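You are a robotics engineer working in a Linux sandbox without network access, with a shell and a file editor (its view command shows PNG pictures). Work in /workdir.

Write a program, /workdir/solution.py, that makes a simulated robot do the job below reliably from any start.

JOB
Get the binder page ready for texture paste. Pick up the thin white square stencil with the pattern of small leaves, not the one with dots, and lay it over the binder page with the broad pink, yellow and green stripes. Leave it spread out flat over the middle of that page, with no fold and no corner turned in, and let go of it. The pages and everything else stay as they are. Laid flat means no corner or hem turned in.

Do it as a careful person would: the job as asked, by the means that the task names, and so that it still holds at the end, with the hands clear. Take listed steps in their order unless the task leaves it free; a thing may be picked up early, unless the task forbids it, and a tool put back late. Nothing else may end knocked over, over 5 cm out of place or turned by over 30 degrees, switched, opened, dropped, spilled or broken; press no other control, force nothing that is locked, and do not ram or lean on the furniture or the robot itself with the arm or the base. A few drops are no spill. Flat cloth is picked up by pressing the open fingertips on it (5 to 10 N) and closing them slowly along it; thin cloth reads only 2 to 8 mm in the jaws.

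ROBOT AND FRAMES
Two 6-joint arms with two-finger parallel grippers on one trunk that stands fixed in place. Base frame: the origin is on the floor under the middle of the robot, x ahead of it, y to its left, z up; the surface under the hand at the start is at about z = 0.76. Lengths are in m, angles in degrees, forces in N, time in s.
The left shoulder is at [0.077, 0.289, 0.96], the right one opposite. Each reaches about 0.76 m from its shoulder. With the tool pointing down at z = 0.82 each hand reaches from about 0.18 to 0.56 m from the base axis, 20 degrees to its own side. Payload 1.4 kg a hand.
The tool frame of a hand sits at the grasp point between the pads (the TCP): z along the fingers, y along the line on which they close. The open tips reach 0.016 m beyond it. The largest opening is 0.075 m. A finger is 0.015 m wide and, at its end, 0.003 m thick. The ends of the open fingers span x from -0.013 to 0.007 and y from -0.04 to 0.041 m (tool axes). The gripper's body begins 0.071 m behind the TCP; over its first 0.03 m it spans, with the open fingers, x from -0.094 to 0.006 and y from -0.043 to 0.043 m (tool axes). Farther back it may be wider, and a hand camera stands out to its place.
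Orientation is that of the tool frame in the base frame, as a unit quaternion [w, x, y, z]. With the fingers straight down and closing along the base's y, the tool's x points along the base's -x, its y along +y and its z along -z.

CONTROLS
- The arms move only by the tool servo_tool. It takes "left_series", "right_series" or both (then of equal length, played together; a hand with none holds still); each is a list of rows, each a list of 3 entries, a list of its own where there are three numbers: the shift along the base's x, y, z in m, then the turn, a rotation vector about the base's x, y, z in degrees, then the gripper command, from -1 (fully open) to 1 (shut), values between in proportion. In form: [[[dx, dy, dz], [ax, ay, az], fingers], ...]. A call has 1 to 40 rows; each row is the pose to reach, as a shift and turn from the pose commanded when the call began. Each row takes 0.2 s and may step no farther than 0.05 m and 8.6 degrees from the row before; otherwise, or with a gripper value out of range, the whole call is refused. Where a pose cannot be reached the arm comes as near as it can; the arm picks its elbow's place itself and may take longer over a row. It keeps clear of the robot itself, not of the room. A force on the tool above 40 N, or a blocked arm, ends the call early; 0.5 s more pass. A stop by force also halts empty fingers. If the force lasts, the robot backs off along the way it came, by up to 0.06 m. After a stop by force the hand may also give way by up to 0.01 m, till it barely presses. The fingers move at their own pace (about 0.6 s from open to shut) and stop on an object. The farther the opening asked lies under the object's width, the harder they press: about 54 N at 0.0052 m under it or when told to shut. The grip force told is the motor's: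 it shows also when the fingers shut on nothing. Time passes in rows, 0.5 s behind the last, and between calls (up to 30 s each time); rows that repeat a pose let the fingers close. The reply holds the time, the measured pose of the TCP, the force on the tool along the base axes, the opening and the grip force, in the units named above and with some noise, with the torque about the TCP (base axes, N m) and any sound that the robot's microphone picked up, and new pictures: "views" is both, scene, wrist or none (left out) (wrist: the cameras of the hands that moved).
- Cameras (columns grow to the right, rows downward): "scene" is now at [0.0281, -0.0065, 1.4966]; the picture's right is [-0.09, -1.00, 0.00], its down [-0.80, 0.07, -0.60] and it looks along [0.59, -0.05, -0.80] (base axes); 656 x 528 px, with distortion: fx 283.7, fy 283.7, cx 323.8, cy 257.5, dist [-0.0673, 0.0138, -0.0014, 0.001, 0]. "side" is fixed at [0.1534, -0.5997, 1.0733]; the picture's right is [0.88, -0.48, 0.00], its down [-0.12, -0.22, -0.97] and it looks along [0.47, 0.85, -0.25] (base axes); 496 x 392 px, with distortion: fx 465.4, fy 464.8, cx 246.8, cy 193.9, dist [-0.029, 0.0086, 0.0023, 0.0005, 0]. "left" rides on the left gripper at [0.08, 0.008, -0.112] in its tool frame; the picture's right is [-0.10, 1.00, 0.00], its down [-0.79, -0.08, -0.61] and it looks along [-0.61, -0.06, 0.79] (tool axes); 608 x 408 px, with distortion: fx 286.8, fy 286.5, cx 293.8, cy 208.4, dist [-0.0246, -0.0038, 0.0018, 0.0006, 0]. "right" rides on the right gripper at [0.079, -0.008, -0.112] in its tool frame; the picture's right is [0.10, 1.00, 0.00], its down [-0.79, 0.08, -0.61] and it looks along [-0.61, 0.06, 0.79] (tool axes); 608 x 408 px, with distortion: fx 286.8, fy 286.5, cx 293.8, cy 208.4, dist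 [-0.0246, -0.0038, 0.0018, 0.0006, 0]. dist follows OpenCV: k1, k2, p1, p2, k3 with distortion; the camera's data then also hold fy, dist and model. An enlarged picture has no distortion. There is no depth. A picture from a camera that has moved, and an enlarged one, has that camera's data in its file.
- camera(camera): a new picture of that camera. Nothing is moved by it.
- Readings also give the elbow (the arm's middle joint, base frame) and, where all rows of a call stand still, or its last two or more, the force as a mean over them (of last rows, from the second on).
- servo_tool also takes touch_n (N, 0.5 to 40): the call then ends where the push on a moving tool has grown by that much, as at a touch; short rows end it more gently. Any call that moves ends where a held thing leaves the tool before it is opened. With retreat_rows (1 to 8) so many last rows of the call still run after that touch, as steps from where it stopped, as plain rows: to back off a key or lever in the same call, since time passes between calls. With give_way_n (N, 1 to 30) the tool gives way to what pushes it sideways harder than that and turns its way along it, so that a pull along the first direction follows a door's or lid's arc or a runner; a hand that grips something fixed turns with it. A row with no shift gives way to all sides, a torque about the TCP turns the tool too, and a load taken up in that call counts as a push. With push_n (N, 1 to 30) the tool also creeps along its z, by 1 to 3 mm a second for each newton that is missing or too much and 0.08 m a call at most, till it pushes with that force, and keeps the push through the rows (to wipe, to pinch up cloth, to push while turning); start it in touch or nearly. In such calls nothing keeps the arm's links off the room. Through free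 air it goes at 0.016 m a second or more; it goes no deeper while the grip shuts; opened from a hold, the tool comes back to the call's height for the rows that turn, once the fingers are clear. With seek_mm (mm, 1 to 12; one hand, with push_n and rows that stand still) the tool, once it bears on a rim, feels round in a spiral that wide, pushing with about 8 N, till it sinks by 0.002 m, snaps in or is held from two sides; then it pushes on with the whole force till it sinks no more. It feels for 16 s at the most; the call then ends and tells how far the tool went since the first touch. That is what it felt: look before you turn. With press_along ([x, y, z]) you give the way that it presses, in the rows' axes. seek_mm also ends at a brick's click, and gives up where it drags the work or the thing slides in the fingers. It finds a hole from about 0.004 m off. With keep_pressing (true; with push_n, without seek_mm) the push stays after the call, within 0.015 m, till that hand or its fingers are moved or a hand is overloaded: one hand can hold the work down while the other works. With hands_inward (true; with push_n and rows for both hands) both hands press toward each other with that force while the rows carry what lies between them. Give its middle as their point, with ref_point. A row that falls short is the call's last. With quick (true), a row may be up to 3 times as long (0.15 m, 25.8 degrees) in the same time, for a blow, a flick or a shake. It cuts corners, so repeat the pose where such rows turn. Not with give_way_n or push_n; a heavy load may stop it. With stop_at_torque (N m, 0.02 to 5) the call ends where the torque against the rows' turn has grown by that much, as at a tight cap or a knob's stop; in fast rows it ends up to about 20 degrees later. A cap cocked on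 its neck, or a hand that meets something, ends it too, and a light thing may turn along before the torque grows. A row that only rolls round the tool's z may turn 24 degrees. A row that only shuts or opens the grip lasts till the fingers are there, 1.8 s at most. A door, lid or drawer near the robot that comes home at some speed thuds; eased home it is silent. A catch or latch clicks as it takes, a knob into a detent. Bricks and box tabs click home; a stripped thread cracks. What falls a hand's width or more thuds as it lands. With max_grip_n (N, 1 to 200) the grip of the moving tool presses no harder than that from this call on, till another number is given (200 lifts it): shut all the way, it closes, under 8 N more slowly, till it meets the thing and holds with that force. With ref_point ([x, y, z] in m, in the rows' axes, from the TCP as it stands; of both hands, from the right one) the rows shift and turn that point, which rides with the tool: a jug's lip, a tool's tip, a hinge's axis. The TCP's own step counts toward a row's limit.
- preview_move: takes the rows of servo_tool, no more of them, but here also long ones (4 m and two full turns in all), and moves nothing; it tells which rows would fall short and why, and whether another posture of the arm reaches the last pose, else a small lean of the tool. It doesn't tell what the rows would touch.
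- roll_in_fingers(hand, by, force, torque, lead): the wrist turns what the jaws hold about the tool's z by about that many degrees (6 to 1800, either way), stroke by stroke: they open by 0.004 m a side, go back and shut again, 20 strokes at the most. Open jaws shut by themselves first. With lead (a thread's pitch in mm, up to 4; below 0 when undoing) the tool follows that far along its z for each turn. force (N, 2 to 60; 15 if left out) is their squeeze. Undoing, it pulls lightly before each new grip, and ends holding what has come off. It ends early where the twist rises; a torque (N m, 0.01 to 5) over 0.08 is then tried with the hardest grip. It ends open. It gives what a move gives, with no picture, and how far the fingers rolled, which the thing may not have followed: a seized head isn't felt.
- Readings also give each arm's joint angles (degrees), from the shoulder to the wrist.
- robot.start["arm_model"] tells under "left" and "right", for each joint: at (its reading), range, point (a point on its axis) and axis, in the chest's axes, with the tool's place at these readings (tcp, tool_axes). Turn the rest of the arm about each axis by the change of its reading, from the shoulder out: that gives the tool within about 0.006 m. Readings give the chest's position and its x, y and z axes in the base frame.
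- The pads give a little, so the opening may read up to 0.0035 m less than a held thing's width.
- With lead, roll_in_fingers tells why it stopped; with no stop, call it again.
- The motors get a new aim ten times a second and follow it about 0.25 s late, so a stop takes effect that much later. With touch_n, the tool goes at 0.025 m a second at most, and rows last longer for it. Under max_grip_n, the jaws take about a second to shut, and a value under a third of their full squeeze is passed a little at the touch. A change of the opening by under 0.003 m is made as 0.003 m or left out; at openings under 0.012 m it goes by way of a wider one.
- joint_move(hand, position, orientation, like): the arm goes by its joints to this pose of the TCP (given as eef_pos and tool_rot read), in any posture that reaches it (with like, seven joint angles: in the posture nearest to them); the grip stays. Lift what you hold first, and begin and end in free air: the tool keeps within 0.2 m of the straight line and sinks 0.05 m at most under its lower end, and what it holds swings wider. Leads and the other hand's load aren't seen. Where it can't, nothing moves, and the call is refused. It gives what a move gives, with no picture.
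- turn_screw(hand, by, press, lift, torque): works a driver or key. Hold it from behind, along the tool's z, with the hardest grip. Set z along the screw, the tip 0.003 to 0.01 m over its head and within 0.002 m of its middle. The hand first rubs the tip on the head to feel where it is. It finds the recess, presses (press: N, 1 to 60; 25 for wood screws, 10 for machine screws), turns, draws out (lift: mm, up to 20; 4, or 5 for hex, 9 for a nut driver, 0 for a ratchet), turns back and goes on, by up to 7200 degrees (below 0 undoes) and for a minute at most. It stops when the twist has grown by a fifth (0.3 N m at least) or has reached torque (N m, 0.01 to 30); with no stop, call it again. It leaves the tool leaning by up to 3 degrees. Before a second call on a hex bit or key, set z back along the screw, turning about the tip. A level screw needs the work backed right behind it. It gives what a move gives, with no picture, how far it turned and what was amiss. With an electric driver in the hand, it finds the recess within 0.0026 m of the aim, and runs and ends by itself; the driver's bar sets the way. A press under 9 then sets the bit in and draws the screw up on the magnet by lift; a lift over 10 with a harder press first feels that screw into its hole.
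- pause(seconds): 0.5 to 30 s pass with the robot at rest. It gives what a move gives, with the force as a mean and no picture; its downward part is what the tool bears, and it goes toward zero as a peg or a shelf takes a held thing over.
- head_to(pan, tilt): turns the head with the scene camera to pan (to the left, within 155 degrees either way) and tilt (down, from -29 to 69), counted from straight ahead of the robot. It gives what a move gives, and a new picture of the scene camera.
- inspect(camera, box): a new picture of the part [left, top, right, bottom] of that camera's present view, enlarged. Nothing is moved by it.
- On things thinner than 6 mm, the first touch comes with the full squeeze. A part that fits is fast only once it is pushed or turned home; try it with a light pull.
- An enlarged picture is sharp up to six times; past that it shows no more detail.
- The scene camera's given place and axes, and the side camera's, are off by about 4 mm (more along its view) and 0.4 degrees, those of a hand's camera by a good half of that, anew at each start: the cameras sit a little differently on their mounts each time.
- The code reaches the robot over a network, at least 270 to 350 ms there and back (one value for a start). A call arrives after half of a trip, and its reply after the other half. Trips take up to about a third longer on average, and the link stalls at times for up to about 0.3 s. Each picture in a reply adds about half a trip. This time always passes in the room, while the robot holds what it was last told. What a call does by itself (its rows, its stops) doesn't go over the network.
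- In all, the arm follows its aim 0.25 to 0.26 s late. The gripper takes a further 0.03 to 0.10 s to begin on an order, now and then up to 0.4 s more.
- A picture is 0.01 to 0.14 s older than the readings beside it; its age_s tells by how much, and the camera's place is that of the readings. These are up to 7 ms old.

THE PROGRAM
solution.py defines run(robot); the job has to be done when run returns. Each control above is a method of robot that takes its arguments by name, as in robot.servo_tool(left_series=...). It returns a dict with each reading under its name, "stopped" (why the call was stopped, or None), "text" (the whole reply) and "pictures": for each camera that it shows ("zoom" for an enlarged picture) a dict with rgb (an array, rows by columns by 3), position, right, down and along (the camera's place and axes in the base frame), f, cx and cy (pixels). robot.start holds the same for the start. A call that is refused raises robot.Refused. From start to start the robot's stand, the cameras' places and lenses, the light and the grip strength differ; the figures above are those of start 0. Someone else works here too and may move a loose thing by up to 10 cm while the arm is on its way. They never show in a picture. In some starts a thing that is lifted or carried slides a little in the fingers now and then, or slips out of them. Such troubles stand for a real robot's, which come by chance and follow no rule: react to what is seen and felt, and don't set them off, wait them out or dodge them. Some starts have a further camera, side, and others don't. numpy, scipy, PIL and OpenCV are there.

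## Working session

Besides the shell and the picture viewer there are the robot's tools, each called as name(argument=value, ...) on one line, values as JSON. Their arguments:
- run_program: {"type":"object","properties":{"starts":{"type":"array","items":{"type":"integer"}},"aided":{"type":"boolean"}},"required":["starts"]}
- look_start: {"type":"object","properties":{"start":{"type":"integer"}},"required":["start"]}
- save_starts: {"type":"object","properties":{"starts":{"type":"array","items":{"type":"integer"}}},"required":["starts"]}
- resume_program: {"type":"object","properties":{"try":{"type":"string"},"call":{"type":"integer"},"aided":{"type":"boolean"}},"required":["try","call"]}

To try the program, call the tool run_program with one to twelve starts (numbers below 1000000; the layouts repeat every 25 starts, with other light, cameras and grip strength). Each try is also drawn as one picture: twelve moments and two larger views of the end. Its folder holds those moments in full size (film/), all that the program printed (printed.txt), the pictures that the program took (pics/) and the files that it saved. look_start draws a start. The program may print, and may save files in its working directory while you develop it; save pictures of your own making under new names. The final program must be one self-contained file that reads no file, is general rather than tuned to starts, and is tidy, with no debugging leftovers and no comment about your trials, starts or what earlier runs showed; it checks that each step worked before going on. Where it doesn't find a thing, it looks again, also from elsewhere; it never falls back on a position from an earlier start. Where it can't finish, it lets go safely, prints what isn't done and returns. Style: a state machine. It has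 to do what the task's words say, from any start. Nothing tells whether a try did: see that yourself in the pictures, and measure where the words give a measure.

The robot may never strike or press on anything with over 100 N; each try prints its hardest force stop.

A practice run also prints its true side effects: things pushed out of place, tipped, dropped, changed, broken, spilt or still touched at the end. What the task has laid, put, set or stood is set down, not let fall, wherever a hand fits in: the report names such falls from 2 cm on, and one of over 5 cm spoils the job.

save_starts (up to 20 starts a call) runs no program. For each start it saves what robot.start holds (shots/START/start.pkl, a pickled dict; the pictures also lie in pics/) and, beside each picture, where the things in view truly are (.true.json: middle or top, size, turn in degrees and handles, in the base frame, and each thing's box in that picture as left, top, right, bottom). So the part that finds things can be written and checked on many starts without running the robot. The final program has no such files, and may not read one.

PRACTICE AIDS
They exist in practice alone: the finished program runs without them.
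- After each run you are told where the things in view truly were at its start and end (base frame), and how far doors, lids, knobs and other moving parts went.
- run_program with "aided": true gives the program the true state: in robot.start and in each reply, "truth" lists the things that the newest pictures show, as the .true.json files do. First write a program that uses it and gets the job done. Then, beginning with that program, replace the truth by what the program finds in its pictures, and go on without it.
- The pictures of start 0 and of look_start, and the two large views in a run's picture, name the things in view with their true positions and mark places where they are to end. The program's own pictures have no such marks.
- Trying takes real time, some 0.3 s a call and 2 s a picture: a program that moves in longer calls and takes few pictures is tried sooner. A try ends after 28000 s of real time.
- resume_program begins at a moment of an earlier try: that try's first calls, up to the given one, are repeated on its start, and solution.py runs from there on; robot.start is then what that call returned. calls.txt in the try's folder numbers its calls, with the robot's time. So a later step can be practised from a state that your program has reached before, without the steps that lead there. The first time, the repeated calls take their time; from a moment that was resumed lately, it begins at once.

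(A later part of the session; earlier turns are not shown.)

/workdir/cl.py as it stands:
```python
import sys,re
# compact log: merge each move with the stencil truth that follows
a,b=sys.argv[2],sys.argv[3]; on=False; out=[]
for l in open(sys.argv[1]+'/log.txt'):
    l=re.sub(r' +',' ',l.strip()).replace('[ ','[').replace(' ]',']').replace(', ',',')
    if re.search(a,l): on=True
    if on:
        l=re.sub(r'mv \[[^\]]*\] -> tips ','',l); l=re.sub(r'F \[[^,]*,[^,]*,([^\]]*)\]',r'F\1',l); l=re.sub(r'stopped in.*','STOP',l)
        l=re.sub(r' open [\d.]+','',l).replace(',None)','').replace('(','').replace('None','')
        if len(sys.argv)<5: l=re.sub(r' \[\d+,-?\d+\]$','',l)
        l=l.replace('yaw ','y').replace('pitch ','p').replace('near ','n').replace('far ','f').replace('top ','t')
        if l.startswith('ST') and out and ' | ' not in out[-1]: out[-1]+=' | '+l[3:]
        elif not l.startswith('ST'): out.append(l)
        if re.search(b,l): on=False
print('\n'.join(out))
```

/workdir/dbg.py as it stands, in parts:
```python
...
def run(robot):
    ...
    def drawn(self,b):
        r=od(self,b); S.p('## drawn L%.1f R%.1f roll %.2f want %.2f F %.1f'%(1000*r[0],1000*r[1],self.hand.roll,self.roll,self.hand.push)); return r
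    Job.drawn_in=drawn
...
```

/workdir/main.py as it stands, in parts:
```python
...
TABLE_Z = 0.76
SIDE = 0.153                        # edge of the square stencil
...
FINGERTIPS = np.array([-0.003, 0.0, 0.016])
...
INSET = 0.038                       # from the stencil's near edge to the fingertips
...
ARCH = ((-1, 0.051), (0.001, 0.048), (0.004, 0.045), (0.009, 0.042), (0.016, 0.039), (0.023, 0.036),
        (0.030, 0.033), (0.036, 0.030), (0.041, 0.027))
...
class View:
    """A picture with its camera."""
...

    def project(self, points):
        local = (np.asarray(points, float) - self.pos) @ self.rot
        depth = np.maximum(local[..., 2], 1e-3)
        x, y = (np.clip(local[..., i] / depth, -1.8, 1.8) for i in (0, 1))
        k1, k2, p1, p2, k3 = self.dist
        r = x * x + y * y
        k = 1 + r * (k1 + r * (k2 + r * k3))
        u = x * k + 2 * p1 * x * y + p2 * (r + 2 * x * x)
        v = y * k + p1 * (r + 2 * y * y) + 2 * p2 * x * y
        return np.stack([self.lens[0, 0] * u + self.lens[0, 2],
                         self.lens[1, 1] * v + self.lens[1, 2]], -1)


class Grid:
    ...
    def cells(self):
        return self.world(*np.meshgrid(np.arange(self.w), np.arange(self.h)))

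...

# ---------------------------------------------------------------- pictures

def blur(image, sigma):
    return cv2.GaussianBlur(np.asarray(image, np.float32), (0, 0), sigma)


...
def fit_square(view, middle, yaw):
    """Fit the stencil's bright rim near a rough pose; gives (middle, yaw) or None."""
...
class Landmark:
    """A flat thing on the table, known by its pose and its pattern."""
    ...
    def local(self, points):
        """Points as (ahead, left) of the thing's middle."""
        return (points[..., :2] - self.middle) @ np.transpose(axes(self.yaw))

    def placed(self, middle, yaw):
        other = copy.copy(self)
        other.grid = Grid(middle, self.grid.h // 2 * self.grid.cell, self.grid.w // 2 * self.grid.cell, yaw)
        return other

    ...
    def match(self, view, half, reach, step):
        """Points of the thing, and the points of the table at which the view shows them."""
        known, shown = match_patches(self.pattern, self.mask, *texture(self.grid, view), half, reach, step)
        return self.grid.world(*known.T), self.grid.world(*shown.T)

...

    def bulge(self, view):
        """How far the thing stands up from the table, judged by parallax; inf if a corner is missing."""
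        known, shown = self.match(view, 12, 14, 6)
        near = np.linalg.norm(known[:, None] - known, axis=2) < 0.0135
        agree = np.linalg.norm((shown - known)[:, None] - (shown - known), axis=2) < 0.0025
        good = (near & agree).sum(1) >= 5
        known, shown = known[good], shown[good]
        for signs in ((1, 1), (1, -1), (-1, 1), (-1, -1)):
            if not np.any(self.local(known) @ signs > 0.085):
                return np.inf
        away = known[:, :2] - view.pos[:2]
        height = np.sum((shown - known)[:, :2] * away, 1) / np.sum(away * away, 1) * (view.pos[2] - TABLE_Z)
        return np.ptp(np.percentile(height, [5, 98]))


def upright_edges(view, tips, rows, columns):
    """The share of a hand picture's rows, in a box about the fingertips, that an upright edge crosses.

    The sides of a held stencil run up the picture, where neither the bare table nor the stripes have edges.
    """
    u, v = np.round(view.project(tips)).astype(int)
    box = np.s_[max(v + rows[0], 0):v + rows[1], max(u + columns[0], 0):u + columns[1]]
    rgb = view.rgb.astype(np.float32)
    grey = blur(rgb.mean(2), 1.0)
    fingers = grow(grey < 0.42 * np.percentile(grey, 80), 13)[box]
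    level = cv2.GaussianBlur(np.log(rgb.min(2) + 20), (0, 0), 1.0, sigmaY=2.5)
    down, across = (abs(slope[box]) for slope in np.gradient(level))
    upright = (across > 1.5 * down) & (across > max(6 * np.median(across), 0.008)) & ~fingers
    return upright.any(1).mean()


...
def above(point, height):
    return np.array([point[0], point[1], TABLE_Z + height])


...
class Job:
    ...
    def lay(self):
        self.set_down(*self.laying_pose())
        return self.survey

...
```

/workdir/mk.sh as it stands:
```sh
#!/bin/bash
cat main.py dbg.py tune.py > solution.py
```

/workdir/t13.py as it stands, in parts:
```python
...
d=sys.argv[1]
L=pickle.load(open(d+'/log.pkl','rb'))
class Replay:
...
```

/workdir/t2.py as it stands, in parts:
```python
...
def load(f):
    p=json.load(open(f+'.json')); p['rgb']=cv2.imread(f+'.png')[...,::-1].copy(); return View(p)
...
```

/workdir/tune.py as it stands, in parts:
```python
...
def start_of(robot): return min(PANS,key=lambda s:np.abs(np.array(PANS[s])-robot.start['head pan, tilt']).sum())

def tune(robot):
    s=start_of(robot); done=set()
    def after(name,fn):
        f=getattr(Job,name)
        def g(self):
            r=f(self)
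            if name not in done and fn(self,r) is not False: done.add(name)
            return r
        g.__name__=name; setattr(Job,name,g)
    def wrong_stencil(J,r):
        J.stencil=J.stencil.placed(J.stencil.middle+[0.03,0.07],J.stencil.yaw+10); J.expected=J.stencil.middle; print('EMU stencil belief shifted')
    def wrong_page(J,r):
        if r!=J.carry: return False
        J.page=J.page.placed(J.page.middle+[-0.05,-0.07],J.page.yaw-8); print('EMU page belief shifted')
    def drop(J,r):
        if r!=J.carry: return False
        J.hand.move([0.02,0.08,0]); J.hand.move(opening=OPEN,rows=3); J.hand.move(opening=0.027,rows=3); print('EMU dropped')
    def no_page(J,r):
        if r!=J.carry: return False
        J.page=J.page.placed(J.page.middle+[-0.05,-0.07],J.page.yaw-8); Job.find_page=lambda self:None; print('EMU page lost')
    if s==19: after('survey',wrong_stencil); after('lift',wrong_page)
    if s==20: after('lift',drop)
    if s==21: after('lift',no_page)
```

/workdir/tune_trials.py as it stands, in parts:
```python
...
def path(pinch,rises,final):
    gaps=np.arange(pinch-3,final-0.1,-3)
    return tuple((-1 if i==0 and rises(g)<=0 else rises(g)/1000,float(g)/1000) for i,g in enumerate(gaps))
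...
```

```bash
cd /workdir && cat e6.py; for s in 20 24; do echo == $s; sed 's/  */ /g' runs/009_start$s/log.txt | cut -c1-170 | tail -n 32 | awk 'NR%2==0'; done
```

```text
def run(robot):
    D=Dev2(robot); D.survey(); s=start_of(robot)
    P={18:dict(inset=0.025),24:dict(inset=0.045),20:dict(inset=0.065)}[s]
    for w1,w2 in ((0.066,0.054),(0.063,0.048),(0.060,0.042),(0.058,0.036)):
        probe(D,w1=w1,w2=w2,**P)
    D.call('head_to',pan=120,tilt=0)
    D.save()
== 20
51 push t 88.2 [ 0.3806 -0.2002 0.7778] [ 6. 24. -0.7] F [-2.6, -0.4, 10.7] M [-0.09, 0.1, 0.01] w 0.075 0.1 None
52 close t 90.3 [ 0.3825 -0.1992 0.7779] [ 6.2 24.5 -0.9] F [-2.5, -2.1, 9.3] M [0.02, 0.03, 0.06] w 0.0588 0.8 None
 >> close w 58.8 tcpz 18 near 130 far 151 cz [0 0 0 0] mid 5 top 28
 ST [0.394, -0.203, 0.766] [[0.31, -0.148, 0.76], [0.321, -0.273, 0.76], [0.474, -0.271, 0.76], [0.458, -0.121, 0.76]] 0.79 0.94 [[0.605, -0.179], [0.602, -0.034]]
 ST [0.375, -0.207, 0.772] [[0.29, -0.173, 0.76], [0.298, -0.257, 0.76], [0.45, -0.272, 0.76], [0.434, -0.129, 0.76]] 0.81 0.79 [[0.605, -0.179], [0.602, -0.034]]
55 lift t 97.0 [ 0.3621 -0.2068 0.8857] [ 6.4 19.5 -1.8] F [-1.1, -0.6, -3.1] M [-0.02, -0.05, -0.02] w 0.0355 1.0 None
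 >> lift w 35.5 tcpz 126 near 78 far 101 cz [128 125 23 25] mid 96 top 170
57 carry t 99.7 [ 0.4439 -0.1658 0.892 ] [ 6.6 20.7 -1.4] F [-3.9, -2.5, 0.5] M [0.06, -0.01, -0.02] w 0.0355 0.1 None
58 carry t 101.7 [ 0.3637 -0.2034 0.8892] [ 6.6 20. -1.9] F [5.9, 2.5, 0.9] M [-0.03, 0.06, -0.03] w 0.0355 0.4 None
 >> carry w 35.5 tcpz 129 near 78 far 100 cz [131 128 27 28] mid 99 top 173
 ST [0.378, -0.205, 0.799] [[0.294, -0.173, 0.781], [0.303, -0.251, 0.776], [0.452, -0.249, 0.76], [0.44, -0.147, 0.76]] 0.838 0.54 [[0.605, -0.179], [0.602, -0.034]]
60 open t 106.6 [ 0.3643 -0.2046 0.8047] [ 6.6 21.1 -1. ] F [-3.8, -1.4, 1.0] M [0.05, -0.04, 0.03] w 0.075 0.0 None
 >> open w 75.0 tcpz 45 near 153 far 153 cz [12 8 0 2] mid 3 top 13
 ST [0.377, -0.208, 0.763] [[0.294, -0.14, 0.772], [0.309, -0.292, 0.768], [0.46, -0.276, 0.76], [0.444, -0.124, 0.762]] 0.773 1.0 [[0.605, -0.179], [0.602, -0.034]]
 ST [0.377, -0.208, 0.763] [[0.294, -0.14, 0.772], [0.309, -0.292, 0.768], [0.46, -0.276, 0.76], [0.444, -0.124, 0.762]] 0.773 1.0 [[0.605, -0.179], [0.602, -0.034]]
 ST [0.377, -0.208, 0.763] [[0.294, -0.14, 0.772], [0.309, -0.292, 0.768], [0.46, -0.276, 0.76], [0.444, -0.124, 0.762]] 0.773 1.0 [[0.605, -0.179], [0.602, -0.034]]
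== 24
47 push t 81.5 [ 0.3604 -0.2038 0.7773] [-4.4 22.8 1.1] F [-2.3, -0.6, 10.3] M [-0.1, 0.11, -0.03] w 0.0749 0.0 None
48 close t 84.0 [ 0.365 -0.2031 0.777 ] [-4.6 23.6 1.2] F [-3.2, 0.3, 10.1] M [-0.14, 0.05, -0.06] w 0.0582 0.4 None
 >> close w 58.2 tcpz 17 near 133 far 151 cz [0 0 1 1] mid 4 top 23
 ST [0.383, -0.213, 0.764] [[0.315, -0.134, 0.76], [0.298, -0.275, 0.76], [0.449, -0.297, 0.761], [0.466, -0.146, 0.761]] 0.779 1.0 [[0.605, -0.179], [0.602, -0.034]]
 ST [0.366, -0.216, 0.771] [[0.294, -0.159, 0.76], [0.28, -0.259, 0.76], [0.427, -0.297, 0.76], [0.446, -0.152, 0.761]] 0.801 0.85 [[0.605, -0.179], [0.602, -0.034]]
51 lift t 90.8 [ 0.344 -0.2094 0.8877] [-3.8 19.1 -0.6] F [0.3, -0.1, -2.1] M [-0.01, -0.05, 0.05] w 0.0358 0.3 None
 >> lift w 35.8 tcpz 128 near 78 far 119 cz [124 133 12 17] mid 88 top 165
53 carry t 93.6 [ 0.4253 -0.1689 0.8938] [-4. 19.9 0.4] F [-4.9, -2.7, -0.2] M [0.08, -0.07, 0.05] w 0.0358 0.3 None
54 carry t 95.7 [ 0.3461 -0.2066 0.8915] [-4.1 19.3 -0.3] F [2.9, 3.1, 0.7] M [-0.03, 0.1, -0.03] w 0.0358 1.1 None
 >> carry w 35.8 tcpz 132 near 78 far 118 cz [128 136 16 21] mid 92 top 169
 ST [0.369, -0.216, 0.794] [[0.297, -0.171, 0.769], [0.285, -0.248, 0.768], [0.431, -0.284, 0.76], [0.448, -0.164, 0.768]] 0.828 0.64 [[0.605, -0.179], [0.602, -0.034]]
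56 open t 100.6 [ 0.3472 -0.21 0.8031] [-3.8 20.5 0.5] F [-2.5, -1.1, 2.4] M [0.02, 0.03, -0.03] w 0.0749 0.1 None
 >> open w 74.9 tcpz 43 near 153 far 153 cz [0 0 0 0] mid 0 top 0
 ST [0.372, -0.224, 0.76] [[0.303, -0.141, 0.76], [0.289, -0.293, 0.76], [0.441, -0.307, 0.76], [0.455, -0.155, 0.76]] 0.76 1.0 [[0.605, -0.179], [0.602, -0.034]]
 ST [0.372, -0.224, 0.76] [[0.303, -0.141, 0.76], [0.289, -0.293, 0.76], [0.441, -0.307, 0.76], [0.455, -0.155, 0.76]] 0.76 1.0 [[0.605, -0.179], [0.602, -0.034]]
 ST [0.372, -0.224, 0.76] [[0.303, -0.141, 0.76], [0.289, -0.293, 0.76], [0.441, -0.307, 0.76], [0.455, -0.155, 0.76]] 0.76 1.0 [[0.605, -0.179], [0.602, -0.034]]
```

```bash
cd /workdir && cp main.py main_v4.py && python3 - <<'EOF'
t=open('tune.py').read()
open('tune_emu.py','w').write(t)
open('tune.py','w').write(t[:t.index('def tune')]+'''def tune(robot):
    G=globals(); s=start_of(robot)
    G['INSET'],final={25:(0.0765,30),2:(0.0765,30),1:(0.068,30),5:(0.060,30)}[s]
    G['ARCH']=tuple(a for a in ARCH if a[1]>final/1000-0.001); G['CARRY_HEIGHT']=0.15
    print('inset',INSET,'final',final)
''')
EOF
./mk.sh; python3 -c "import solution"
```

```text
(no output)
```

run_program(starts=[25,2,1,5], aided=true)

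```text
start 25: the program ran to its end; ended at 524 s after 349 calls; force stops 0; side effects: none; picture: runs/019_start25/film.png
truly, at the start (base frame, m): leaf stencil middle [0.38, -0.15, 0.76], its own corners [[0.3, -0.077, 0.76], [0.307, -0.23, 0.76], [0.46, -0.223, 0.76], [0.453, -0.07, 0.76]], 100% lying open; spot of the striped binder page top [0.602, 0.016, 0.76], turned -90.0 degrees; jar lid middle [0.535, 0.173, 0.809], turned -78.0 degrees; tall verse card middle [0.32, -0.35, 0.76], its own corners [[0.263, -0.332, 0.76], [0.288, -0.4, 0.76], [0.377, -0.368, 0.76], [0.352, -0.3, 0.76]], 100% lying open; heart print wing cutout middle [0.45, 0.281, 0.761], its own corners [[0.435, 0.302, 0.76], [0.426, 0.27, 0.761], [0.463, 0.247, 0.765], [0.477, 0.307, 0.76]], 100% lying open; texture paste jar middle [0.535, 0.173, 0.786], turned -78.0 degrees; small lace butterfly middle [0.465, 0.29, 0.762], its own corners [[0.441, 0.31, 0.761], [0.441, 0.27, 0.762], [0.486, 0.261, 0.763], [0.491, 0.314, 0.761]], 100% lying open; seven-leaf sprig cutout middle [0.459, 0.308, 0.762], its own corners [[0.432, 0.326, 0.763], [0.441, 0.299, 0.762], [0.477, 0.291, 0.762], [0.486, 0.313, 0.762]], 100% lying open; long rose cutout middle [0.484, 0.298, 0.761], its own corners [[0.443, 0.326, 0.761], [0.471, 0.281, 0.761], [0.53, 0.276, 0.761], [0.466, 0.331, 0.761]], 100% lying open; rainbow binder page middle [0.605, -0.129, 0.761], its own corners [[0.5, -0.056, 0.761], [0.5, -0.202, 0.761], [0.71, -0.202, 0.761], [0.71, -0.057, 0.761]], 100% lying open; paste spatula middle [0.541, -0.322, 0.769], turned 6.0 degrees; thin-veined lace butterfly middle [0.493, 0.302, 0.762], its own corners [[0.473, 0.322, 0.763], [0.473, 0.286, 0.763], [0.513, 0.273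, 0.762], [0.504, 0.335, 0.762]], 100% lying open; spotted lace butterfly middle [0.496, 0.302, 0.763], its own corners [[0.474, 0.322, 0.763], [0.474, 0.282, 0.763], [0.515, 0.264, 0.763], [0.515, 0.34, 0.763]], 100% lying open; narrow heart print cutout middle [0.502, 0.3, 0.76], its own corners [[0.478, 0.321, 0.76], [0.491, 0.273, 0.76], [0.504, 0.273, 0.76], [0.54, 0.312, 0.76]], 100% lying open; ink blending tool middle [0.47, -0.4, 0.797], turned -90.0 degrees; long-winged lace butterfly middle [0.514, 0.313, 0.761], its own corners [[0.491, 0.33, 0.761], [0.496, 0.29, 0.762], [0.538, 0.29, 0.761], [0.529, 0.343, 0.762]], 100% lying open
truly, at the end (base frame, m): leaf stencil middle [0.374, -0.116, 0.766], its own corners [[0.319, -0.026, 0.781], [0.284, -0.174, 0.773], [0.432, -0.206, 0.763], [0.462, -0.057, 0.775]], 100% lying open; spot of the striped binder page top [0.602, 0.016, 0.76], turned -90.0 degrees; tall verse card middle [0.32, -0.35, 0.76], its own corners [[0.263, -0.332, 0.76], [0.288, -0.4, 0.76], [0.377, -0.368, 0.76], [0.352, -0.3, 0.76]], 100% lying open; ink blending tool middle [0.47, -0.4, 0.797], turned -90.0 degrees; coral ink pad lid middle [0.462, -0.482, 0.773], turned -97.0 degrees; coral ink pad middle [0.462, -0.482, 0.767], turned -97.0 degrees; kraft card middle [0.5, 0.46, 0.761], its own corners [[0.452, 0.501, 0.761], [0.447, 0.426, 0.761], [0.548, 0.418, 0.761], [0.554, 0.494, 0.761]], 100% lying open; seven-leaf sprig cutout middle [0.459, 0.308, 0.762], its own corners [[0.432, 0.326, 0.763], [0.441, 0.299, 0.762], [0.477, 0.291, 0.762], [0.486, 0.313, 0.762]], 100% lying open; teal ink pad lid middle [0.457, -0.581, 0.773], turned -85.0 degrees; teal ink pad middle [0.457, -0.581, 0.767], turned -85.0 degrees; heart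 print wing cutout middle [0.45, 0.281, 0.761], its own corners [[0.435, 0.302, 0.76], [0.426, 0.27, 0.761], [0.463, 0.247, 0.765], [0.477, 0.307, 0.76]], 100% lying open; small lace butterfly middle [0.465, 0.29, 0.762], its own corners [[0.441, 0.31, 0.761], [0.441, 0.27, 0.762], [0.486, 0.261, 0.763], [0.491, 0.314, 0.761]], 100% lying open; long rose cutout middle [0.484, 0.298, 0.761], its own corners [[0.443, 0.326, 0.761], [0.471, 0.281, 0.761], [0.53, 0.276, 0.761], [0.466, 0.331, 0.761]], 100% lying open; thin-veined lace butterfly middle [0.493, 0.302, 0.762], its own corners [[0.473, 0.322, 0.763], [0.473, 0.286, 0.763], [0.513, 0.273, 0.762], [0.504, 0.335, 0.762]], 100% lying open; spotted lace butterfly middle [0.496, 0.302, 0.763], its own corners [[0.474, 0.322, 0.763], [0.474, 0.282, 0.763], [0.515, 0.264, 0.763], [0.515, 0.34, 0.763]], 100% lying open; long-winged lace butterfly middle [0.514, 0.313, 0.761], its own corners [[0.491, 0.33, 0.761], [0.496, 0.29, 0.762], [0.538, 0.29, 0.761], [0.529, 0.343, 0.762]], 100% lying open

start 2: the program ran to its end; ended at 530 s after 370 calls; force stops 0; side effects: none; picture: runs/019_start2/film.png
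truly, at the start (base frame, m): leaf stencil middle [0.38, -0.2, 0.76], its own corners [[0.3, -0.127, 0.76], [0.307, -0.28, 0.76], [0.46, -0.273, 0.76], [0.453, -0.12, 0.76]], 100% lying open; spot of the striped binder page top [0.602, -0.034, 0.76], turned -90.0 degrees; jar lid middle [0.535, 0.123, 0.809], turned -78.0 degrees; heart print wing cutout middle [0.45, 0.231, 0.761], its own corners [[0.435, 0.252, 0.76], [0.426, 0.22, 0.761], [0.463, 0.197, 0.765], [0.477, 0.257, 0.76]], 100% lying open; texture paste jar middle [0.535, 0.123, 0.786], turned -78.0 degrees; small lace butterfly middle [0.465, 0.24, 0.762], its own corners [[0.441, 0.26, 0.761], [0.441, 0.22, 0.762], [0.486, 0.211, 0.763], [0.491, 0.265, 0.761]], 100% lying open; seven-leaf sprig cutout middle [0.459, 0.258, 0.762], its own corners [[0.432, 0.276, 0.763], [0.441, 0.25, 0.762], [0.477, 0.241, 0.762], [0.486, 0.263, 0.762]], 100% lying open; long rose cutout middle [0.484, 0.248, 0.761], its own corners [[0.443, 0.276, 0.761], [0.471, 0.231, 0.761], [0.53, 0.226, 0.761], [0.466, 0.281, 0.761]], 100% lying open; thin-veined lace butterfly middle [0.493, 0.252, 0.762], its own corners [[0.472, 0.272, 0.763], [0.472, 0.237, 0.763], [0.513, 0.223, 0.762], [0.504, 0.285, 0.762]], 100% lying open; spotted lace butterfly middle [0.496, 0.252, 0.763], its own corners [[0.474, 0.272, 0.763], [0.474, 0.232, 0.763], [0.515, 0.214, 0.763], [0.515, 0.29, 0.763]], 100% lying open; narrow heart print cutout middle [0.502, 0.251, 0.76], its own corners [[0.477, 0.271, 0.76], [0.491, 0.223, 0.76], [0.504, 0.223, 0.76], [0.54, 0.262, 0.76]], 100% lying open; tall verse card middle [0.32, -0.4, 0.76], its own corners [[0.263, -0.382, 0.76], [0.288, -0.45, 0.76], [0.377, -0.418, 0.76], [0.352, -0.35, 0.76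]], 100% lying open; long-winged lace butterfly middle [0.514, 0.263, 0.761], its own corners [[0.491, 0.28, 0.761], [0.496, 0.24, 0.762], [0.538, 0.24, 0.761], [0.529, 0.294, 0.762]], 100% lying open; word strip middle [0.557, 0.201, 0.762], its own corners [[0.51, 0.224, 0.761], [0.601, 0.171, 0.76], [0.605, 0.178, 0.76], [0.514, 0.231, 0.761]], 100% lying open; wide rose spray cutout middle [0.577, 0.193, 0.761], its own corners [[0.554, 0.219, 0.761], [0.558, 0.175, 0.76], [0.593, 0.158, 0.762], [0.598, 0.206, 0.76]], 100% lying open; rainbow binder page middle [0.605, -0.179, 0.761], its own corners [[0.5, -0.106, 0.761], [0.5, -0.252, 0.761], [0.71, -0.252, 0.761], [0.71, -0.106, 0.761]], 100% lying open
truly, at the end (base frame, m): leaf stencil middle [0.37, -0.19, 0.767], its own corners [[0.29, -0.12, 0.775], [0.302, -0.272, 0.779], [0.451, -0.26, 0.765], [0.437, -0.108, 0.767]], 100% lying open; spot of the striped binder page top [0.602, -0.034, 0.76], turned -90.0 degrees; tall verse card middle [0.32, -0.4, 0.76], its own corners [[0.263, -0.382, 0.76], [0.288, -0.45, 0.76], [0.377, -0.418, 0.76], [0.352, -0.35, 0.76]], 100% lying open; ink blending tool middle [0.47, -0.45, 0.797], turned -90.0 degrees; coral ink pad lid middle [0.462, -0.532, 0.773], turned -97.0 degrees; coral ink pad middle [0.462, -0.532, 0.767], turned -97.0 degrees; kraft card middle [0.5, 0.41, 0.761], its own corners [[0.452, 0.451, 0.761], [0.446, 0.376, 0.761], [0.548, 0.369, 0.761], [0.554, 0.444, 0.761]], 100% lying open; paste spatula middle [0.542, -0.372, 0.769], turned 6.0 degrees; teal ink pad lid middle [0.457, -0.631, 0.773], turned -85.0 degrees; teal ink pad middle [0.457, -0.631, 0.767], turned -85.0 degrees; seven-leaf sprig cutout middle [0.459, 0.258, 0.762],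 its own corners [[0.432, 0.276, 0.763], [0.441, 0.25, 0.762], [0.477, 0.241, 0.762], [0.486, 0.263, 0.762]], 100% lying open; heart print wing cutout middle [0.45, 0.231, 0.761], its own corners [[0.435, 0.252, 0.76], [0.426, 0.22, 0.761], [0.463, 0.197, 0.765], [0.477, 0.257, 0.76]], 100% lying open; small lace butterfly middle [0.465, 0.24, 0.762], its own corners [[0.441, 0.26, 0.761], [0.441, 0.22, 0.762], [0.486, 0.211, 0.763], [0.491, 0.265, 0.761]], 100% lying open; blank binder page middle [0.54, 0.555, 0.76], its own corners [[0.434, 0.627, 0.76], [0.436, 0.479, 0.76], [0.646, 0.483, 0.76], [0.644, 0.631, 0.76]], 100% lying open; long rose cutout middle [0.484, 0.248, 0.761], its own corners [[0.443, 0.276, 0.761], [0.471, 0.231, 0.761], [0.53, 0.226, 0.761], [0.466, 0.281, 0.761]], 100% lying open; thin-veined lace butterfly middle [0.493, 0.252, 0.762], its own corners [[0.472, 0.272, 0.763], [0.472, 0.237, 0.763], [0.513, 0.223, 0.762], [0.504, 0.285, 0.762]], 100% lying open
truly, parts that move: punch's lever turns from 0 (shut) to 17 (open) degrees: -0 at the start, -0 to -0 on the way, -0 at the end

start 1: the program ran to its end; ended at 466 s after 344 calls; force stops 0; side effects: none; picture: runs/019_start1/film.png
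truly, at the start (base frame, m): leaf stencil middle [0.38, -0.25, 0.76], its own corners [[0.3, -0.177, 0.76], [0.307, -0.33, 0.76], [0.46, -0.323, 0.76], [0.453, -0.17, 0.76]], 100% lying open; spot of the striped binder page top [0.602, -0.084, 0.76], turned -90.0 degrees; heart print wing cutout middle [0.45, 0.181, 0.761], its own corners [[0.435, 0.202, 0.76], [0.426, 0.17, 0.761], [0.463, 0.147, 0.765], [0.477, 0.207, 0.76]], 100% lying open; small lace butterfly middle [0.465, 0.19, 0.762], its own corners [[0.441, 0.21, 0.761], [0.441, 0.17, 0.762], [0.486, 0.161, 0.763], [0.491, 0.214, 0.761]], 100% lying open; jar lid middle [0.535, 0.073, 0.809], turned -78.0 degrees; seven-leaf sprig cutout middle [0.459, 0.208, 0.762], its own corners [[0.432, 0.226, 0.763], [0.441, 0.199, 0.762], [0.477, 0.191, 0.762], [0.486, 0.213, 0.762]], 100% lying open; long rose cutout middle [0.484, 0.198, 0.761], its own corners [[0.443, 0.226, 0.761], [0.471, 0.181, 0.761], [0.53, 0.176, 0.761], [0.466, 0.231, 0.761]], 100% lying open; thin-veined lace butterfly middle [0.493, 0.202, 0.762], its own corners [[0.473, 0.222, 0.763], [0.473, 0.186, 0.763], [0.513, 0.173, 0.762], [0.504, 0.235, 0.762]], 100% lying open; texture paste jar middle [0.535, 0.073, 0.786], turned -78.0 degrees; spotted lace butterfly middle [0.496, 0.202, 0.763], its own corners [[0.474, 0.222, 0.763], [0.474, 0.182, 0.763], [0.515, 0.164, 0.763], [0.515, 0.24, 0.763]], 100% lying open; narrow heart print cutout middle [0.502, 0.2, 0.76], its own corners [[0.478, 0.221, 0.76], [0.491, 0.173, 0.76], [0.504, 0.173, 0.76], [0.54, 0.212, 0.76]], 100% lying open; long-winged lace butterfly middle [0.514, 0.213, 0.761], its own corners [[0.491, 0.23, 0.761], [0.496, 0.19, 0.762], [0.538, 0.19, 0.761], [0.529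, 0.243, 0.762]], 100% lying open; word strip middle [0.557, 0.151, 0.762], its own corners [[0.51, 0.174, 0.761], [0.601, 0.121, 0.76], [0.605, 0.128, 0.76], [0.514, 0.181, 0.761]], 100% lying open; tall verse card middle [0.32, -0.45, 0.76], its own corners [[0.263, -0.432, 0.76], [0.288, -0.5, 0.76], [0.377, -0.468, 0.76], [0.352, -0.4, 0.76]], 100% lying open; wide rose spray cutout middle [0.577, 0.143, 0.761], its own corners [[0.554, 0.169, 0.761], [0.558, 0.125, 0.76], [0.593, 0.108, 0.762], [0.598, 0.155, 0.76]], 100% lying open; rainbow binder page middle [0.605, -0.229, 0.761], its own corners [[0.5, -0.156, 0.761], [0.5, -0.302, 0.761], [0.71, -0.302, 0.761], [0.71, -0.157, 0.761]], 100% lying open
truly, at the end (base frame, m): leaf stencil middle [0.376, -0.256, 0.769], its own corners [[0.305, -0.179, 0.786], [0.302, -0.332, 0.781], [0.451, -0.332, 0.763], [0.449, -0.179, 0.77]], 100% lying open; spot of the striped binder page top [0.602, -0.084, 0.76], turned -90.0 degrees; tall verse card middle [0.32, -0.45, 0.76], its own corners [[0.263, -0.432, 0.76], [0.288, -0.5, 0.76], [0.377, -0.468, 0.76], [0.352, -0.4, 0.76]], 100% lying open; ink blending tool middle [0.47, -0.5, 0.797], turned -90.0 degrees; coral ink pad lid middle [0.462, -0.582, 0.773], turned -97.0 degrees; coral ink pad middle [0.462, -0.582, 0.767], turned -97.0 degrees; kraft card middle [0.5, 0.36, 0.761], its own corners [[0.452, 0.401, 0.761], [0.447, 0.326, 0.761], [0.548, 0.318, 0.761], [0.554, 0.394, 0.761]], 100% lying open; paste spatula middle [0.541, -0.422, 0.769], turned 6.0 degrees; blank binder page middle [0.54, 0.505, 0.76], its own corners [[0.434, 0.577, 0.76], [0.436, 0.429, 0.76], [0.646, 0.433, 0.76], [0.644, 0.581, 0.76]], 100% lying open; teal ink pad lid middle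 [0.457, -0.681, 0.773], turned -85.0 degrees; seven-leaf sprig cutout middle [0.459, 0.208, 0.762], its own corners [[0.432, 0.226, 0.763], [0.441, 0.199, 0.762], [0.477, 0.191, 0.762], [0.486, 0.213, 0.762]], 100% lying open; teal ink pad middle [0.457, -0.681, 0.767], turned -85.0 degrees; small lace butterfly middle [0.465, 0.19, 0.762], its own corners [[0.441, 0.21, 0.761], [0.441, 0.17, 0.762], [0.486, 0.161, 0.763], [0.491, 0.214, 0.761]], 100% lying open; heart print wing cutout middle [0.45, 0.181, 0.761], its own corners [[0.435, 0.202, 0.76], [0.426, 0.17, 0.761], [0.463, 0.147, 0.765], [0.477, 0.207, 0.76]], 100% lying open; long rose cutout middle [0.484, 0.198, 0.761], its own corners [[0.443, 0.226, 0.761], [0.471, 0.181, 0.761], [0.53, 0.176, 0.761], [0.466, 0.231, 0.761]], 100% lying open; thin-veined lace butterfly middle [0.493, 0.202, 0.762], its own corners [[0.473, 0.222, 0.763], [0.473, 0.186, 0.763], [0.513, 0.173, 0.762], [0.504, 0.235, 0.762]], 100% lying open
truly, parts that move: punch's lever turns from 0 (shut) to 17 (open) degrees: -0 at the start, -0 to -0 on the way, -0 at the end

start 5: the program ran to its end; ended at 494 s after 320 calls; force stops 0; side effects: none; picture: runs/019_start5/film.png
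truly, at the start (base frame, m): leaf stencil middle [0.38, -0.2, 0.76], its own corners [[0.3, -0.127, 0.76], [0.307, -0.28, 0.76], [0.46, -0.273, 0.76], [0.453, -0.12, 0.76]], 100% lying open; spot of the striped binder page top [0.602, -0.034, 0.76], turned -90.0 degrees; tall verse card middle [0.32, -0.4, 0.76], its own corners [[0.263, -0.382, 0.76], [0.288, -0.45, 0.76], [0.377, -0.418, 0.76], [0.352, -0.35, 0.76]], 100% lying open; heart print wing cutout middle [0.45, 0.231, 0.761], its own corners [[0.435, 0.252, 0.76], [0.426, 0.22, 0.761], [0.463, 0.197, 0.765], [0.477, 0.257, 0.76]], 100% lying open; jar lid middle [0.535, 0.123, 0.809], turned -78.0 degrees; small lace butterfly middle [0.465, 0.24, 0.762], its own corners [[0.441, 0.26, 0.761], [0.441, 0.22, 0.762], [0.486, 0.211, 0.763], [0.491, 0.264, 0.761]], 100% lying open; seven-leaf sprig cutout middle [0.459, 0.258, 0.762], its own corners [[0.432, 0.276, 0.763], [0.441, 0.249, 0.762], [0.477, 0.241, 0.762], [0.486, 0.263, 0.762]], 100% lying open; texture paste jar middle [0.535, 0.123, 0.786], turned -78.0 degrees; rainbow binder page middle [0.605, -0.179, 0.761], its own corners [[0.5, -0.106, 0.761], [0.5, -0.252, 0.761], [0.71, -0.252, 0.761], [0.71, -0.107, 0.761]], 100% lying open; long rose cutout middle [0.484, 0.248, 0.761], its own corners [[0.443, 0.276, 0.761], [0.471, 0.231, 0.761], [0.53, 0.226, 0.761], [0.466, 0.281, 0.761]], 100% lying open; striped binder page middle [0.602, -0.034, 0.761], its own corners [[0.495, 0.037, 0.761], [0.5, -0.111, 0.762], [0.709, -0.104, 0.761], [0.704, 0.044, 0.761]], 100% lying open; thin-veined lace butterfly middle [0.493, 0.252, 0.762], its own corners [[0.473, 0.272, 0.763], [0.473, 0.236, 0.763], [0.513, 0.223, 0.762], [0.504, 0.285, 0.762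]], 100% lying open; spotted lace butterfly middle [0.496, 0.252, 0.763], its own corners [[0.474, 0.272, 0.763], [0.474, 0.232, 0.763], [0.515, 0.214, 0.763], [0.515, 0.29, 0.763]], 100% lying open; paste spatula middle [0.541, -0.372, 0.769], turned 6.0 degrees; narrow heart print cutout middle [0.502, 0.25, 0.76], its own corners [[0.478, 0.271, 0.76], [0.491, 0.223, 0.76], [0.504, 0.223, 0.76], [0.54, 0.262, 0.76]], 100% lying open; long-winged lace butterfly middle [0.514, 0.263, 0.761], its own corners [[0.491, 0.28, 0.761], [0.496, 0.24, 0.762], [0.538, 0.24, 0.761], [0.529, 0.293, 0.762]], 100% lying open
truly, at the end (base frame, m): leaf stencil middle [0.347, -0.204, 0.767], its own corners [[0.253, -0.163, 0.789], [0.31, -0.304, 0.776], [0.447, -0.242, 0.768], [0.383, -0.104, 0.771]], 100% lying open; spot of the striped binder page top [0.602, -0.034, 0.76], turned -90.0 degrees; tall verse card middle [0.32, -0.4, 0.76], its own corners [[0.263, -0.382, 0.76], [0.288, -0.45, 0.76], [0.377, -0.418, 0.76], [0.352, -0.35, 0.76]], 100% lying open; ink blending tool middle [0.47, -0.45, 0.797], turned -90.0 degrees; coral ink pad lid middle [0.462, -0.532, 0.773], turned -97.0 degrees; coral ink pad middle [0.462, -0.532, 0.767], turned -97.0 degrees; kraft card middle [0.5, 0.41, 0.761], its own corners [[0.452, 0.451, 0.761], [0.447, 0.376, 0.761], [0.548, 0.368, 0.761], [0.554, 0.444, 0.761]], 100% lying open; paste spatula middle [0.541, -0.372, 0.769], turned 6.0 degrees; teal ink pad lid middle [0.457, -0.631, 0.773], turned -85.0 degrees; seven-leaf sprig cutout middle [0.459, 0.258, 0.762], its own corners [[0.432, 0.276, 0.763], [0.441, 0.249, 0.762], [0.477, 0.241, 0.762], [0.486, 0.263, 0.762]], 100% lying open; teal ink pad middle [0.457, -0.631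, 0.767], turned -85.0 degrees; heart print wing cutout middle [0.45, 0.231, 0.761], its own corners [[0.435, 0.252, 0.76], [0.426, 0.22, 0.761], [0.463, 0.197, 0.765], [0.477, 0.257, 0.76]], 100% lying open; small lace butterfly middle [0.465, 0.24, 0.762], its own corners [[0.441, 0.26, 0.761], [0.441, 0.22, 0.762], [0.486, 0.211, 0.763], [0.491, 0.264, 0.761]], 100% lying open; blank binder page middle [0.54, 0.555, 0.76], its own corners [[0.434, 0.627, 0.76], [0.436, 0.479, 0.76], [0.646, 0.483, 0.76], [0.644, 0.631, 0.76]], 100% lying open; long rose cutout middle [0.484, 0.248, 0.761], its own corners [[0.443, 0.276, 0.761], [0.471, 0.231, 0.761], [0.53, 0.226, 0.761], [0.466, 0.281, 0.761]], 100% lying open; thin-veined lace butterfly middle [0.493, 0.252, 0.762], its own corners [[0.473, 0.272, 0.763], [0.473, 0.236, 0.763], [0.513, 0.223, 0.762], [0.504, 0.285, 0.762]], 100% lying open
```

```bash
cd /workdir; for s in 25 2 1 5; do echo == $s; grep 'drawn\|after lift' runs/019_start$s/log.txt | sed 's/  */ /g; s/, /,/g; s/ roll.*//; s/.*cz/cz/; s/ open.*//; s/## drawn//' | tr '\n' ' ' | cut -c1-700; echo; done; python3 cl.py runs/019_start2 'drawn' 'after lift' | head -8
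```

```text
== 25
 L4.0 R7.2  L10.3 R12.1 cz [17,10,4,12] top 17  L-9.2 R9.6  L10.8 R10.9 cz [102,107,96,100] top 165  L-9.1 R10.9  L-9.9 R10.3 

== 2
 L8.2 R8.8 cz [102,94,107,119] top 167  L10.9 R11.5 cz [125,116,86,100] top 177  L-9.0 R8.9  L6.2 R-6.0  L2.8 R10.5 cz [15,20,3,4] top 20  L7.4 R-6.9  L5.6 R8.1 cz [15,19,5,7] top 21 

== 1
 L0.7 R-4.3  L8.6 R7.4 cz [137,132,71,82] top 190  L2.7 R8.0  L3.2 R8.9 cz [19,16,2,6] top 19  L11.8 R10.3 cz [127,132,89,102] top 189  L11.6 R11.5 cz [26,21,3,10] top 26 

== 5
 L9.5 R7.0 cz [129,122,63,74] top 184  L11.0 R9.7 cz [126,123,78,89] top 185  L-7.8 R8.5  L8.1 R-7.7  L8.0 R-7.2 

## drawn L8.2 R8.8 roll 0.65 want 0.00 F 11.5
21 [375.1 -203.3 2.4] [2.7 -0.2 0.6] F3.4 w 53.3 1.2 | [380,-199,7] y2 p0 n138 f142 cz [0,0,0,0] t23
>> grip [0.9 -0.9] -0.2
## lift
22 [374.9 -203.6 2.7] [2.7 -0.2 0.5] F0.5 w 50.4 1.2 | [380,-201,7] y2 p0 n140 f144 cz [0,0,0,0] t22
23 [374. -203.4 3.2] [2.9 -0.5 0.5] F0.4 w 50.4 1.2 | [380,-201,7] y3 p0 n141 f142 cz [0,0,0,0] t22
24 [372.2 -203.9 4.2] [2.9 -0.8 0.4] F-1.5 w 50.4 1.1 | [378,-202,7] y2 p0 n142 f141 cz [0,0,0,0] t23
25 [372.1 -204. 6.1] [2.7 -1.1 0.3] F-2.8 w 47.5 1.7 | [378,-202,8] y2 p0 n138 f139 cz [0,0,0,0] t25
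```

```bash
cd /workdir && cat > t14.py <<'EOF'
import pickle,sys,glob,re,numpy as np,cv2,os
import main
from main import *
if not os.path.exists('v/ends.pkl'):
    E=[]
    for d in sorted(glob.glob('runs/01[378]_*')):
        L=pickle.load(open(d+'/log.pkl','rb')); txt=open(d+'/log.txt').read()
        if 'after lay' not in txt: continue
        zooms=[View(r['pictures']['zoom']) for nm,k,r in L if nm=='inspect']
        poses=re.findall(r'>> page .*stencil \[([^\]]*)\] (\S+)',txt)
        if 'EMU stencil' in txt: poses=poses[1:]
        p0=np.array(poses[0][0].split(),float)/1000; y0=float(poses[0][1]); p1=np.array(poses[-1][0].split(),float)/1000; y1=float(poses[-1][1])
        v=max(zooms[:4],key=lambda v:-np.linalg.norm(v.project(above(p0,0))-np.array(v.rgb.shape[1::-1])/2))
        lm=Landmark(v,*fit_square(v,p0,y0),SIDE,SIDE).placed(p1,y1)
        E.append((d[5:],lm,zooms[-1],re.findall(r'after lay.*(cz .*top \d+)',txt)[-1]))
    pickle.dump(E,open('v/ends.pkl','wb'))
E=pickle.load(open('v/ends.pkl','rb'))
def whiteness(view):
    v=copy.copy(view); v.rgb=np.repeat(view.rgb.min(2,keepdims=True),3,2); return v
ims=[]
for name,lm,v,tr in E:
    out=[]
    for vv in (v,whiteness(v)):
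        known,shown=lm.match(vv,12,14,6); l=lm.local(known)
        out.append('%.0f n%d near%.0f'%(1000*lm.bulge(vv),len(known),1000*np.percentile(l[:,0],1)))
    print(name,tr,out)
    im=np.ascontiguousarray(vv.rgb)
    for a,b in zip(v.project(known),v.project(shown)): cv2.line(im,tuple(a.round().astype(int)),tuple(b.round().astype(int)),(0,0,255),1); cv2.circle(im,tuple(a.round().astype(int)),1,(255,0,0),-1)
    ims.append(im[40:500,90:560])
cv2.imwrite('v/a.png',np.hstack([ims[0],ims[7],ims[-1]]))
EOF
python3 t14.py
```

```text
013_start10 cz [6, 5, 2, 1] top 11 ['4 n500 near-64', '9 n347 near-70']
013_start11 cz [12, 7, 2, 2] top 12 ['3 n460 near-52', '2 n392 near-70']
013_start12 cz [7, 4, 2, 1] top 9 ['5 n516 near-70', '9 n530 near-70']
013_start14 cz [12, 10, 2, 2] top 12 ['5 n468 near-66', '9 n331 near-70']
013_start16 cz [9, 10, 3, 2] top 10 ['3 n474 near-52', '9 n313 near-70']
013_start25 cz [6, 5, 2, 2] top 11 ['3 n516 near-70', '9 n444 near-70']
017_start0 cz [8, 5, 2, 1] top 10 ['5 n541 near-70', 'inf n365 near-70']
017_start15 cz [11, 7, 2, 2] top 11 ['3 n458 near-52', '10 n311 near-70']
017_start18 cz [6, 5, 2, 1] top 10 ['3 n490 near-59', '9 n507 near-70']
017_start3 cz [5, 4, 2, 1] top 9 ['4 n545 near-70', '9 n373 near-70']
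017_start4 cz [6, 4, 2, 1] top 9 ['3 n483 near-59', 'inf n332 near-70']
017_start7 cz [12, 7, 2, 2] top 12 ['7 n473 near-64', 'inf n337 near-56']
018_start19 cz [6, 6, 2, 1] top 12 ['4 n484 near-52', '11 n484 near-70']
018_start20 cz [7, 9, 1, 1] top 15 ['inf n327 near-52', 'inf n285 near-70']
```

View /workdir/v/a.png

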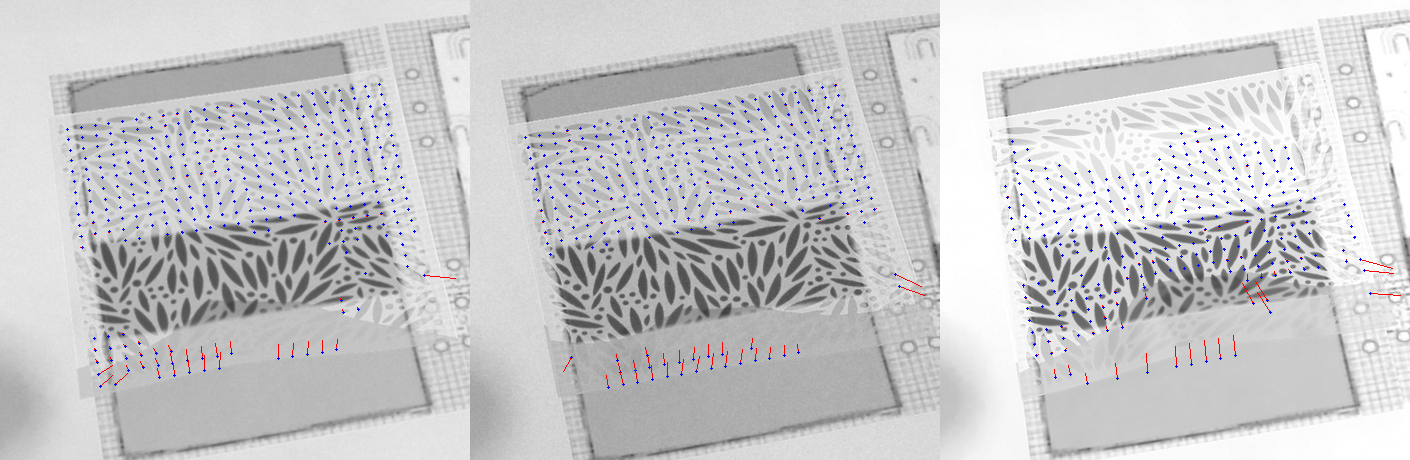

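```bash
cd /workdir && python3 - <<'EOF'
s=open('main.py').read()
old=s[s.index('    def bulge(self, view):'):s.index('def upright_edges')]
new='''    def bulge(self, view):
        """How far the thing stands up from what it lies on, by parallax; inf if a corner is missing."""
        known, shown = self.match(view.whiteness(), 12, 14, 6)
        near = np.linalg.norm(known[:, None] - known, axis=2) < 0.0135
        agree = np.linalg.norm((shown - known)[:, None] - (shown - known), axis=2) < 0.0025
        good = (near & agree).sum(1) >= 4
        known, shown = known[good], shown[good]
        whole = self.local(self.grid.cells()[self.mask & (blur(self.pattern ** 2, 8.0) > 0.35)])
        for corner in ((1, 1), (1, -1), (-1, 1), (-1, -1)):
            if not np.any(self.local(known) @ corner > np.max(whole @ corner) - 0.075):
                return np.inf
        away = known[:, :2] - view.pos[:2]
        height = np.sum((shown - known)[:, :2] * away, 1) / np.sum(away * away, 1) * (view.pos[2] - TABLE_Z)
        return np.sort(height)[-2] - np.percentile(height, 5)


'''
s=s.replace(old,new)
s=s.replace('''    def project(self, points):
''','''    def whiteness(self):
        """The view in a grey in which white stands out from pale colours, even in shade."""
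        view = copy.copy(self)
        view.rgb = np.dstack([np.maximum(self.rgb.min(2), 0.75 * self.rgb.mean(2))] * 3)
        return view

    def project(self, points):
''')
open('main.py','w').write(s)
EOF
cat > t15.py <<'EOF'
import pickle,numpy as np
from main import *
for name,lm,v,tr in pickle.load(open('v/ends.pkl','rb')):
    whole = lm.local(lm.grid.cells()[lm.mask & (blur(lm.pattern ** 2, 8.0) > 0.35)]); k,_=lm.match(v.whiteness(),12,14,6)
    print(name,tr,'%.1f'%(1000*lm.bulge(v)),[(int(1000*np.max(whole@c)),int(1000*np.max(lm.local(k)@c))) for c in ((1,1),(1,-1),(-1,1),(-1,-1))])
EOF
python3 t15.py
```

```text
013_start10 cz [6, 5, 2, 1] top 11 10.8 [(150, 136), (161, 137), (155, 138), (161, 109)]
013_start11 cz [12, 7, 2, 2] top 12 9.8 [(147, 135), (162, 138), (158, 137), (162, 98)]
013_start12 cz [7, 4, 2, 1] top 9 9.6 [(146, 136), (159, 138), (149, 113), (161, 134)]
013_start14 cz [12, 10, 2, 2] top 12 10.5 [(143, 130), (158, 138), (148, 131), (161, 134)]
013_start16 cz [9, 10, 3, 2] top 10 9.2 [(152, 136), (162, 137), (161, 119), (162, 103)]
013_start25 cz [6, 5, 2, 2] top 11 10.9 [(160, 136), (162, 137), (158, 126), (162, 127)]
017_start0 cz [8, 5, 2, 1] top 10 5.0 [(154, 136), (161, 137), (154, 113), (161, 134)]
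017_start15 cz [11, 7, 2, 2] top 11 11.2 [(162, 136), (162, 138), (162, 120), (162, 121)]
017_start18 cz [6, 5, 2, 1] top 10 9.5 [(146, 136), (162, 137), (151, 126), (161, 115)]
017_start3 cz [5, 4, 2, 1] top 9 9.4 [(154, 136), (160, 137), (153, 126), (158, 134)]
017_start4 cz [6, 4, 2, 1] top 9 9.9 [(147, 135), (162, 138), (154, 132), (161, 122)]
017_start7 cz [12, 7, 2, 2] top 12 8.2 [(149, 136), (162, 137), (154, 132), (162, 122)]
018_start19 cz [6, 6, 2, 1] top 12 12.8 [(162, 135), (161, 138), (161, 125), (162, 122)]
018_start20 cz [7, 9, 1, 1] top 15 15.1 [(110, 124), (77, 84), (142, 126), (162, 122)]
```

```bash
cd /workdir && python3 - <<'EOF'
import pickle,glob,numpy as np,re
from main import *
def rd(r):
    w,x,y,z=r['right_tool_rot']; Q=Rotation.from_quat([x,y,z,w]).as_matrix(); return (np.array(r['right_eef_pos'])+Q@FINGERTIPS)[2]
out=[];stops=set();fm=0
for d in sorted(glob.glob('runs/01[3-9]_*')):
    L=pickle.load(open(d+'/log.pkl','rb'))
    for i,(n,k,r) in enumerate(L):
        if 'right_ft_force' in r: fm=max(fm,np.linalg.norm(r['right_ft_force']))
        if r.get('stopped') and 'touch_n' not in k: stops.add(r['stopped'][:120])
        if 'touch_n' in k: out.append((1000*(rd(r)-rd(L[i+1][2])),bool(r['stopped']),L[i+1][2]['right_ft_force'][2]))
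o=np.array(out); print(len(o),'touch minus pressed mm',np.percentile(o[:,0],[0,5,50,95,100]).round(1),'stopped',o[:,1].mean(),'F',np.percentile(o[:,2],[0,50,100]),stops,fm)
hs=[]
for d in sorted(glob.glob('runs/01[6-9]_*')):
    t=open(d+'/log.txt').read().split('\n')
    for i,l in enumerate(t):
        if l.startswith('## pinch'):
            sl=[x for x in t[:i] if 'sight' in x][-1]; hs.append(float(re.findall(r'\[([^\]]*)\]',sl)[0].split()[2]))
print(len(hs),np.percentile(hs,[0,5,50,95,100]))
EOF
```

```text
116 touch minus pressed mm [ 0.2  0.5  1.5  5.2 15.3] stopped 1.0 F [ 3.5 11.3 14. ] {'stopped in row 5 (right hand): the held thing left the tool; the commanded pose is now the measured one'} 16.678129391511508
52 [-1.7   -0.505  1.05   5.11   7.6  ]
```

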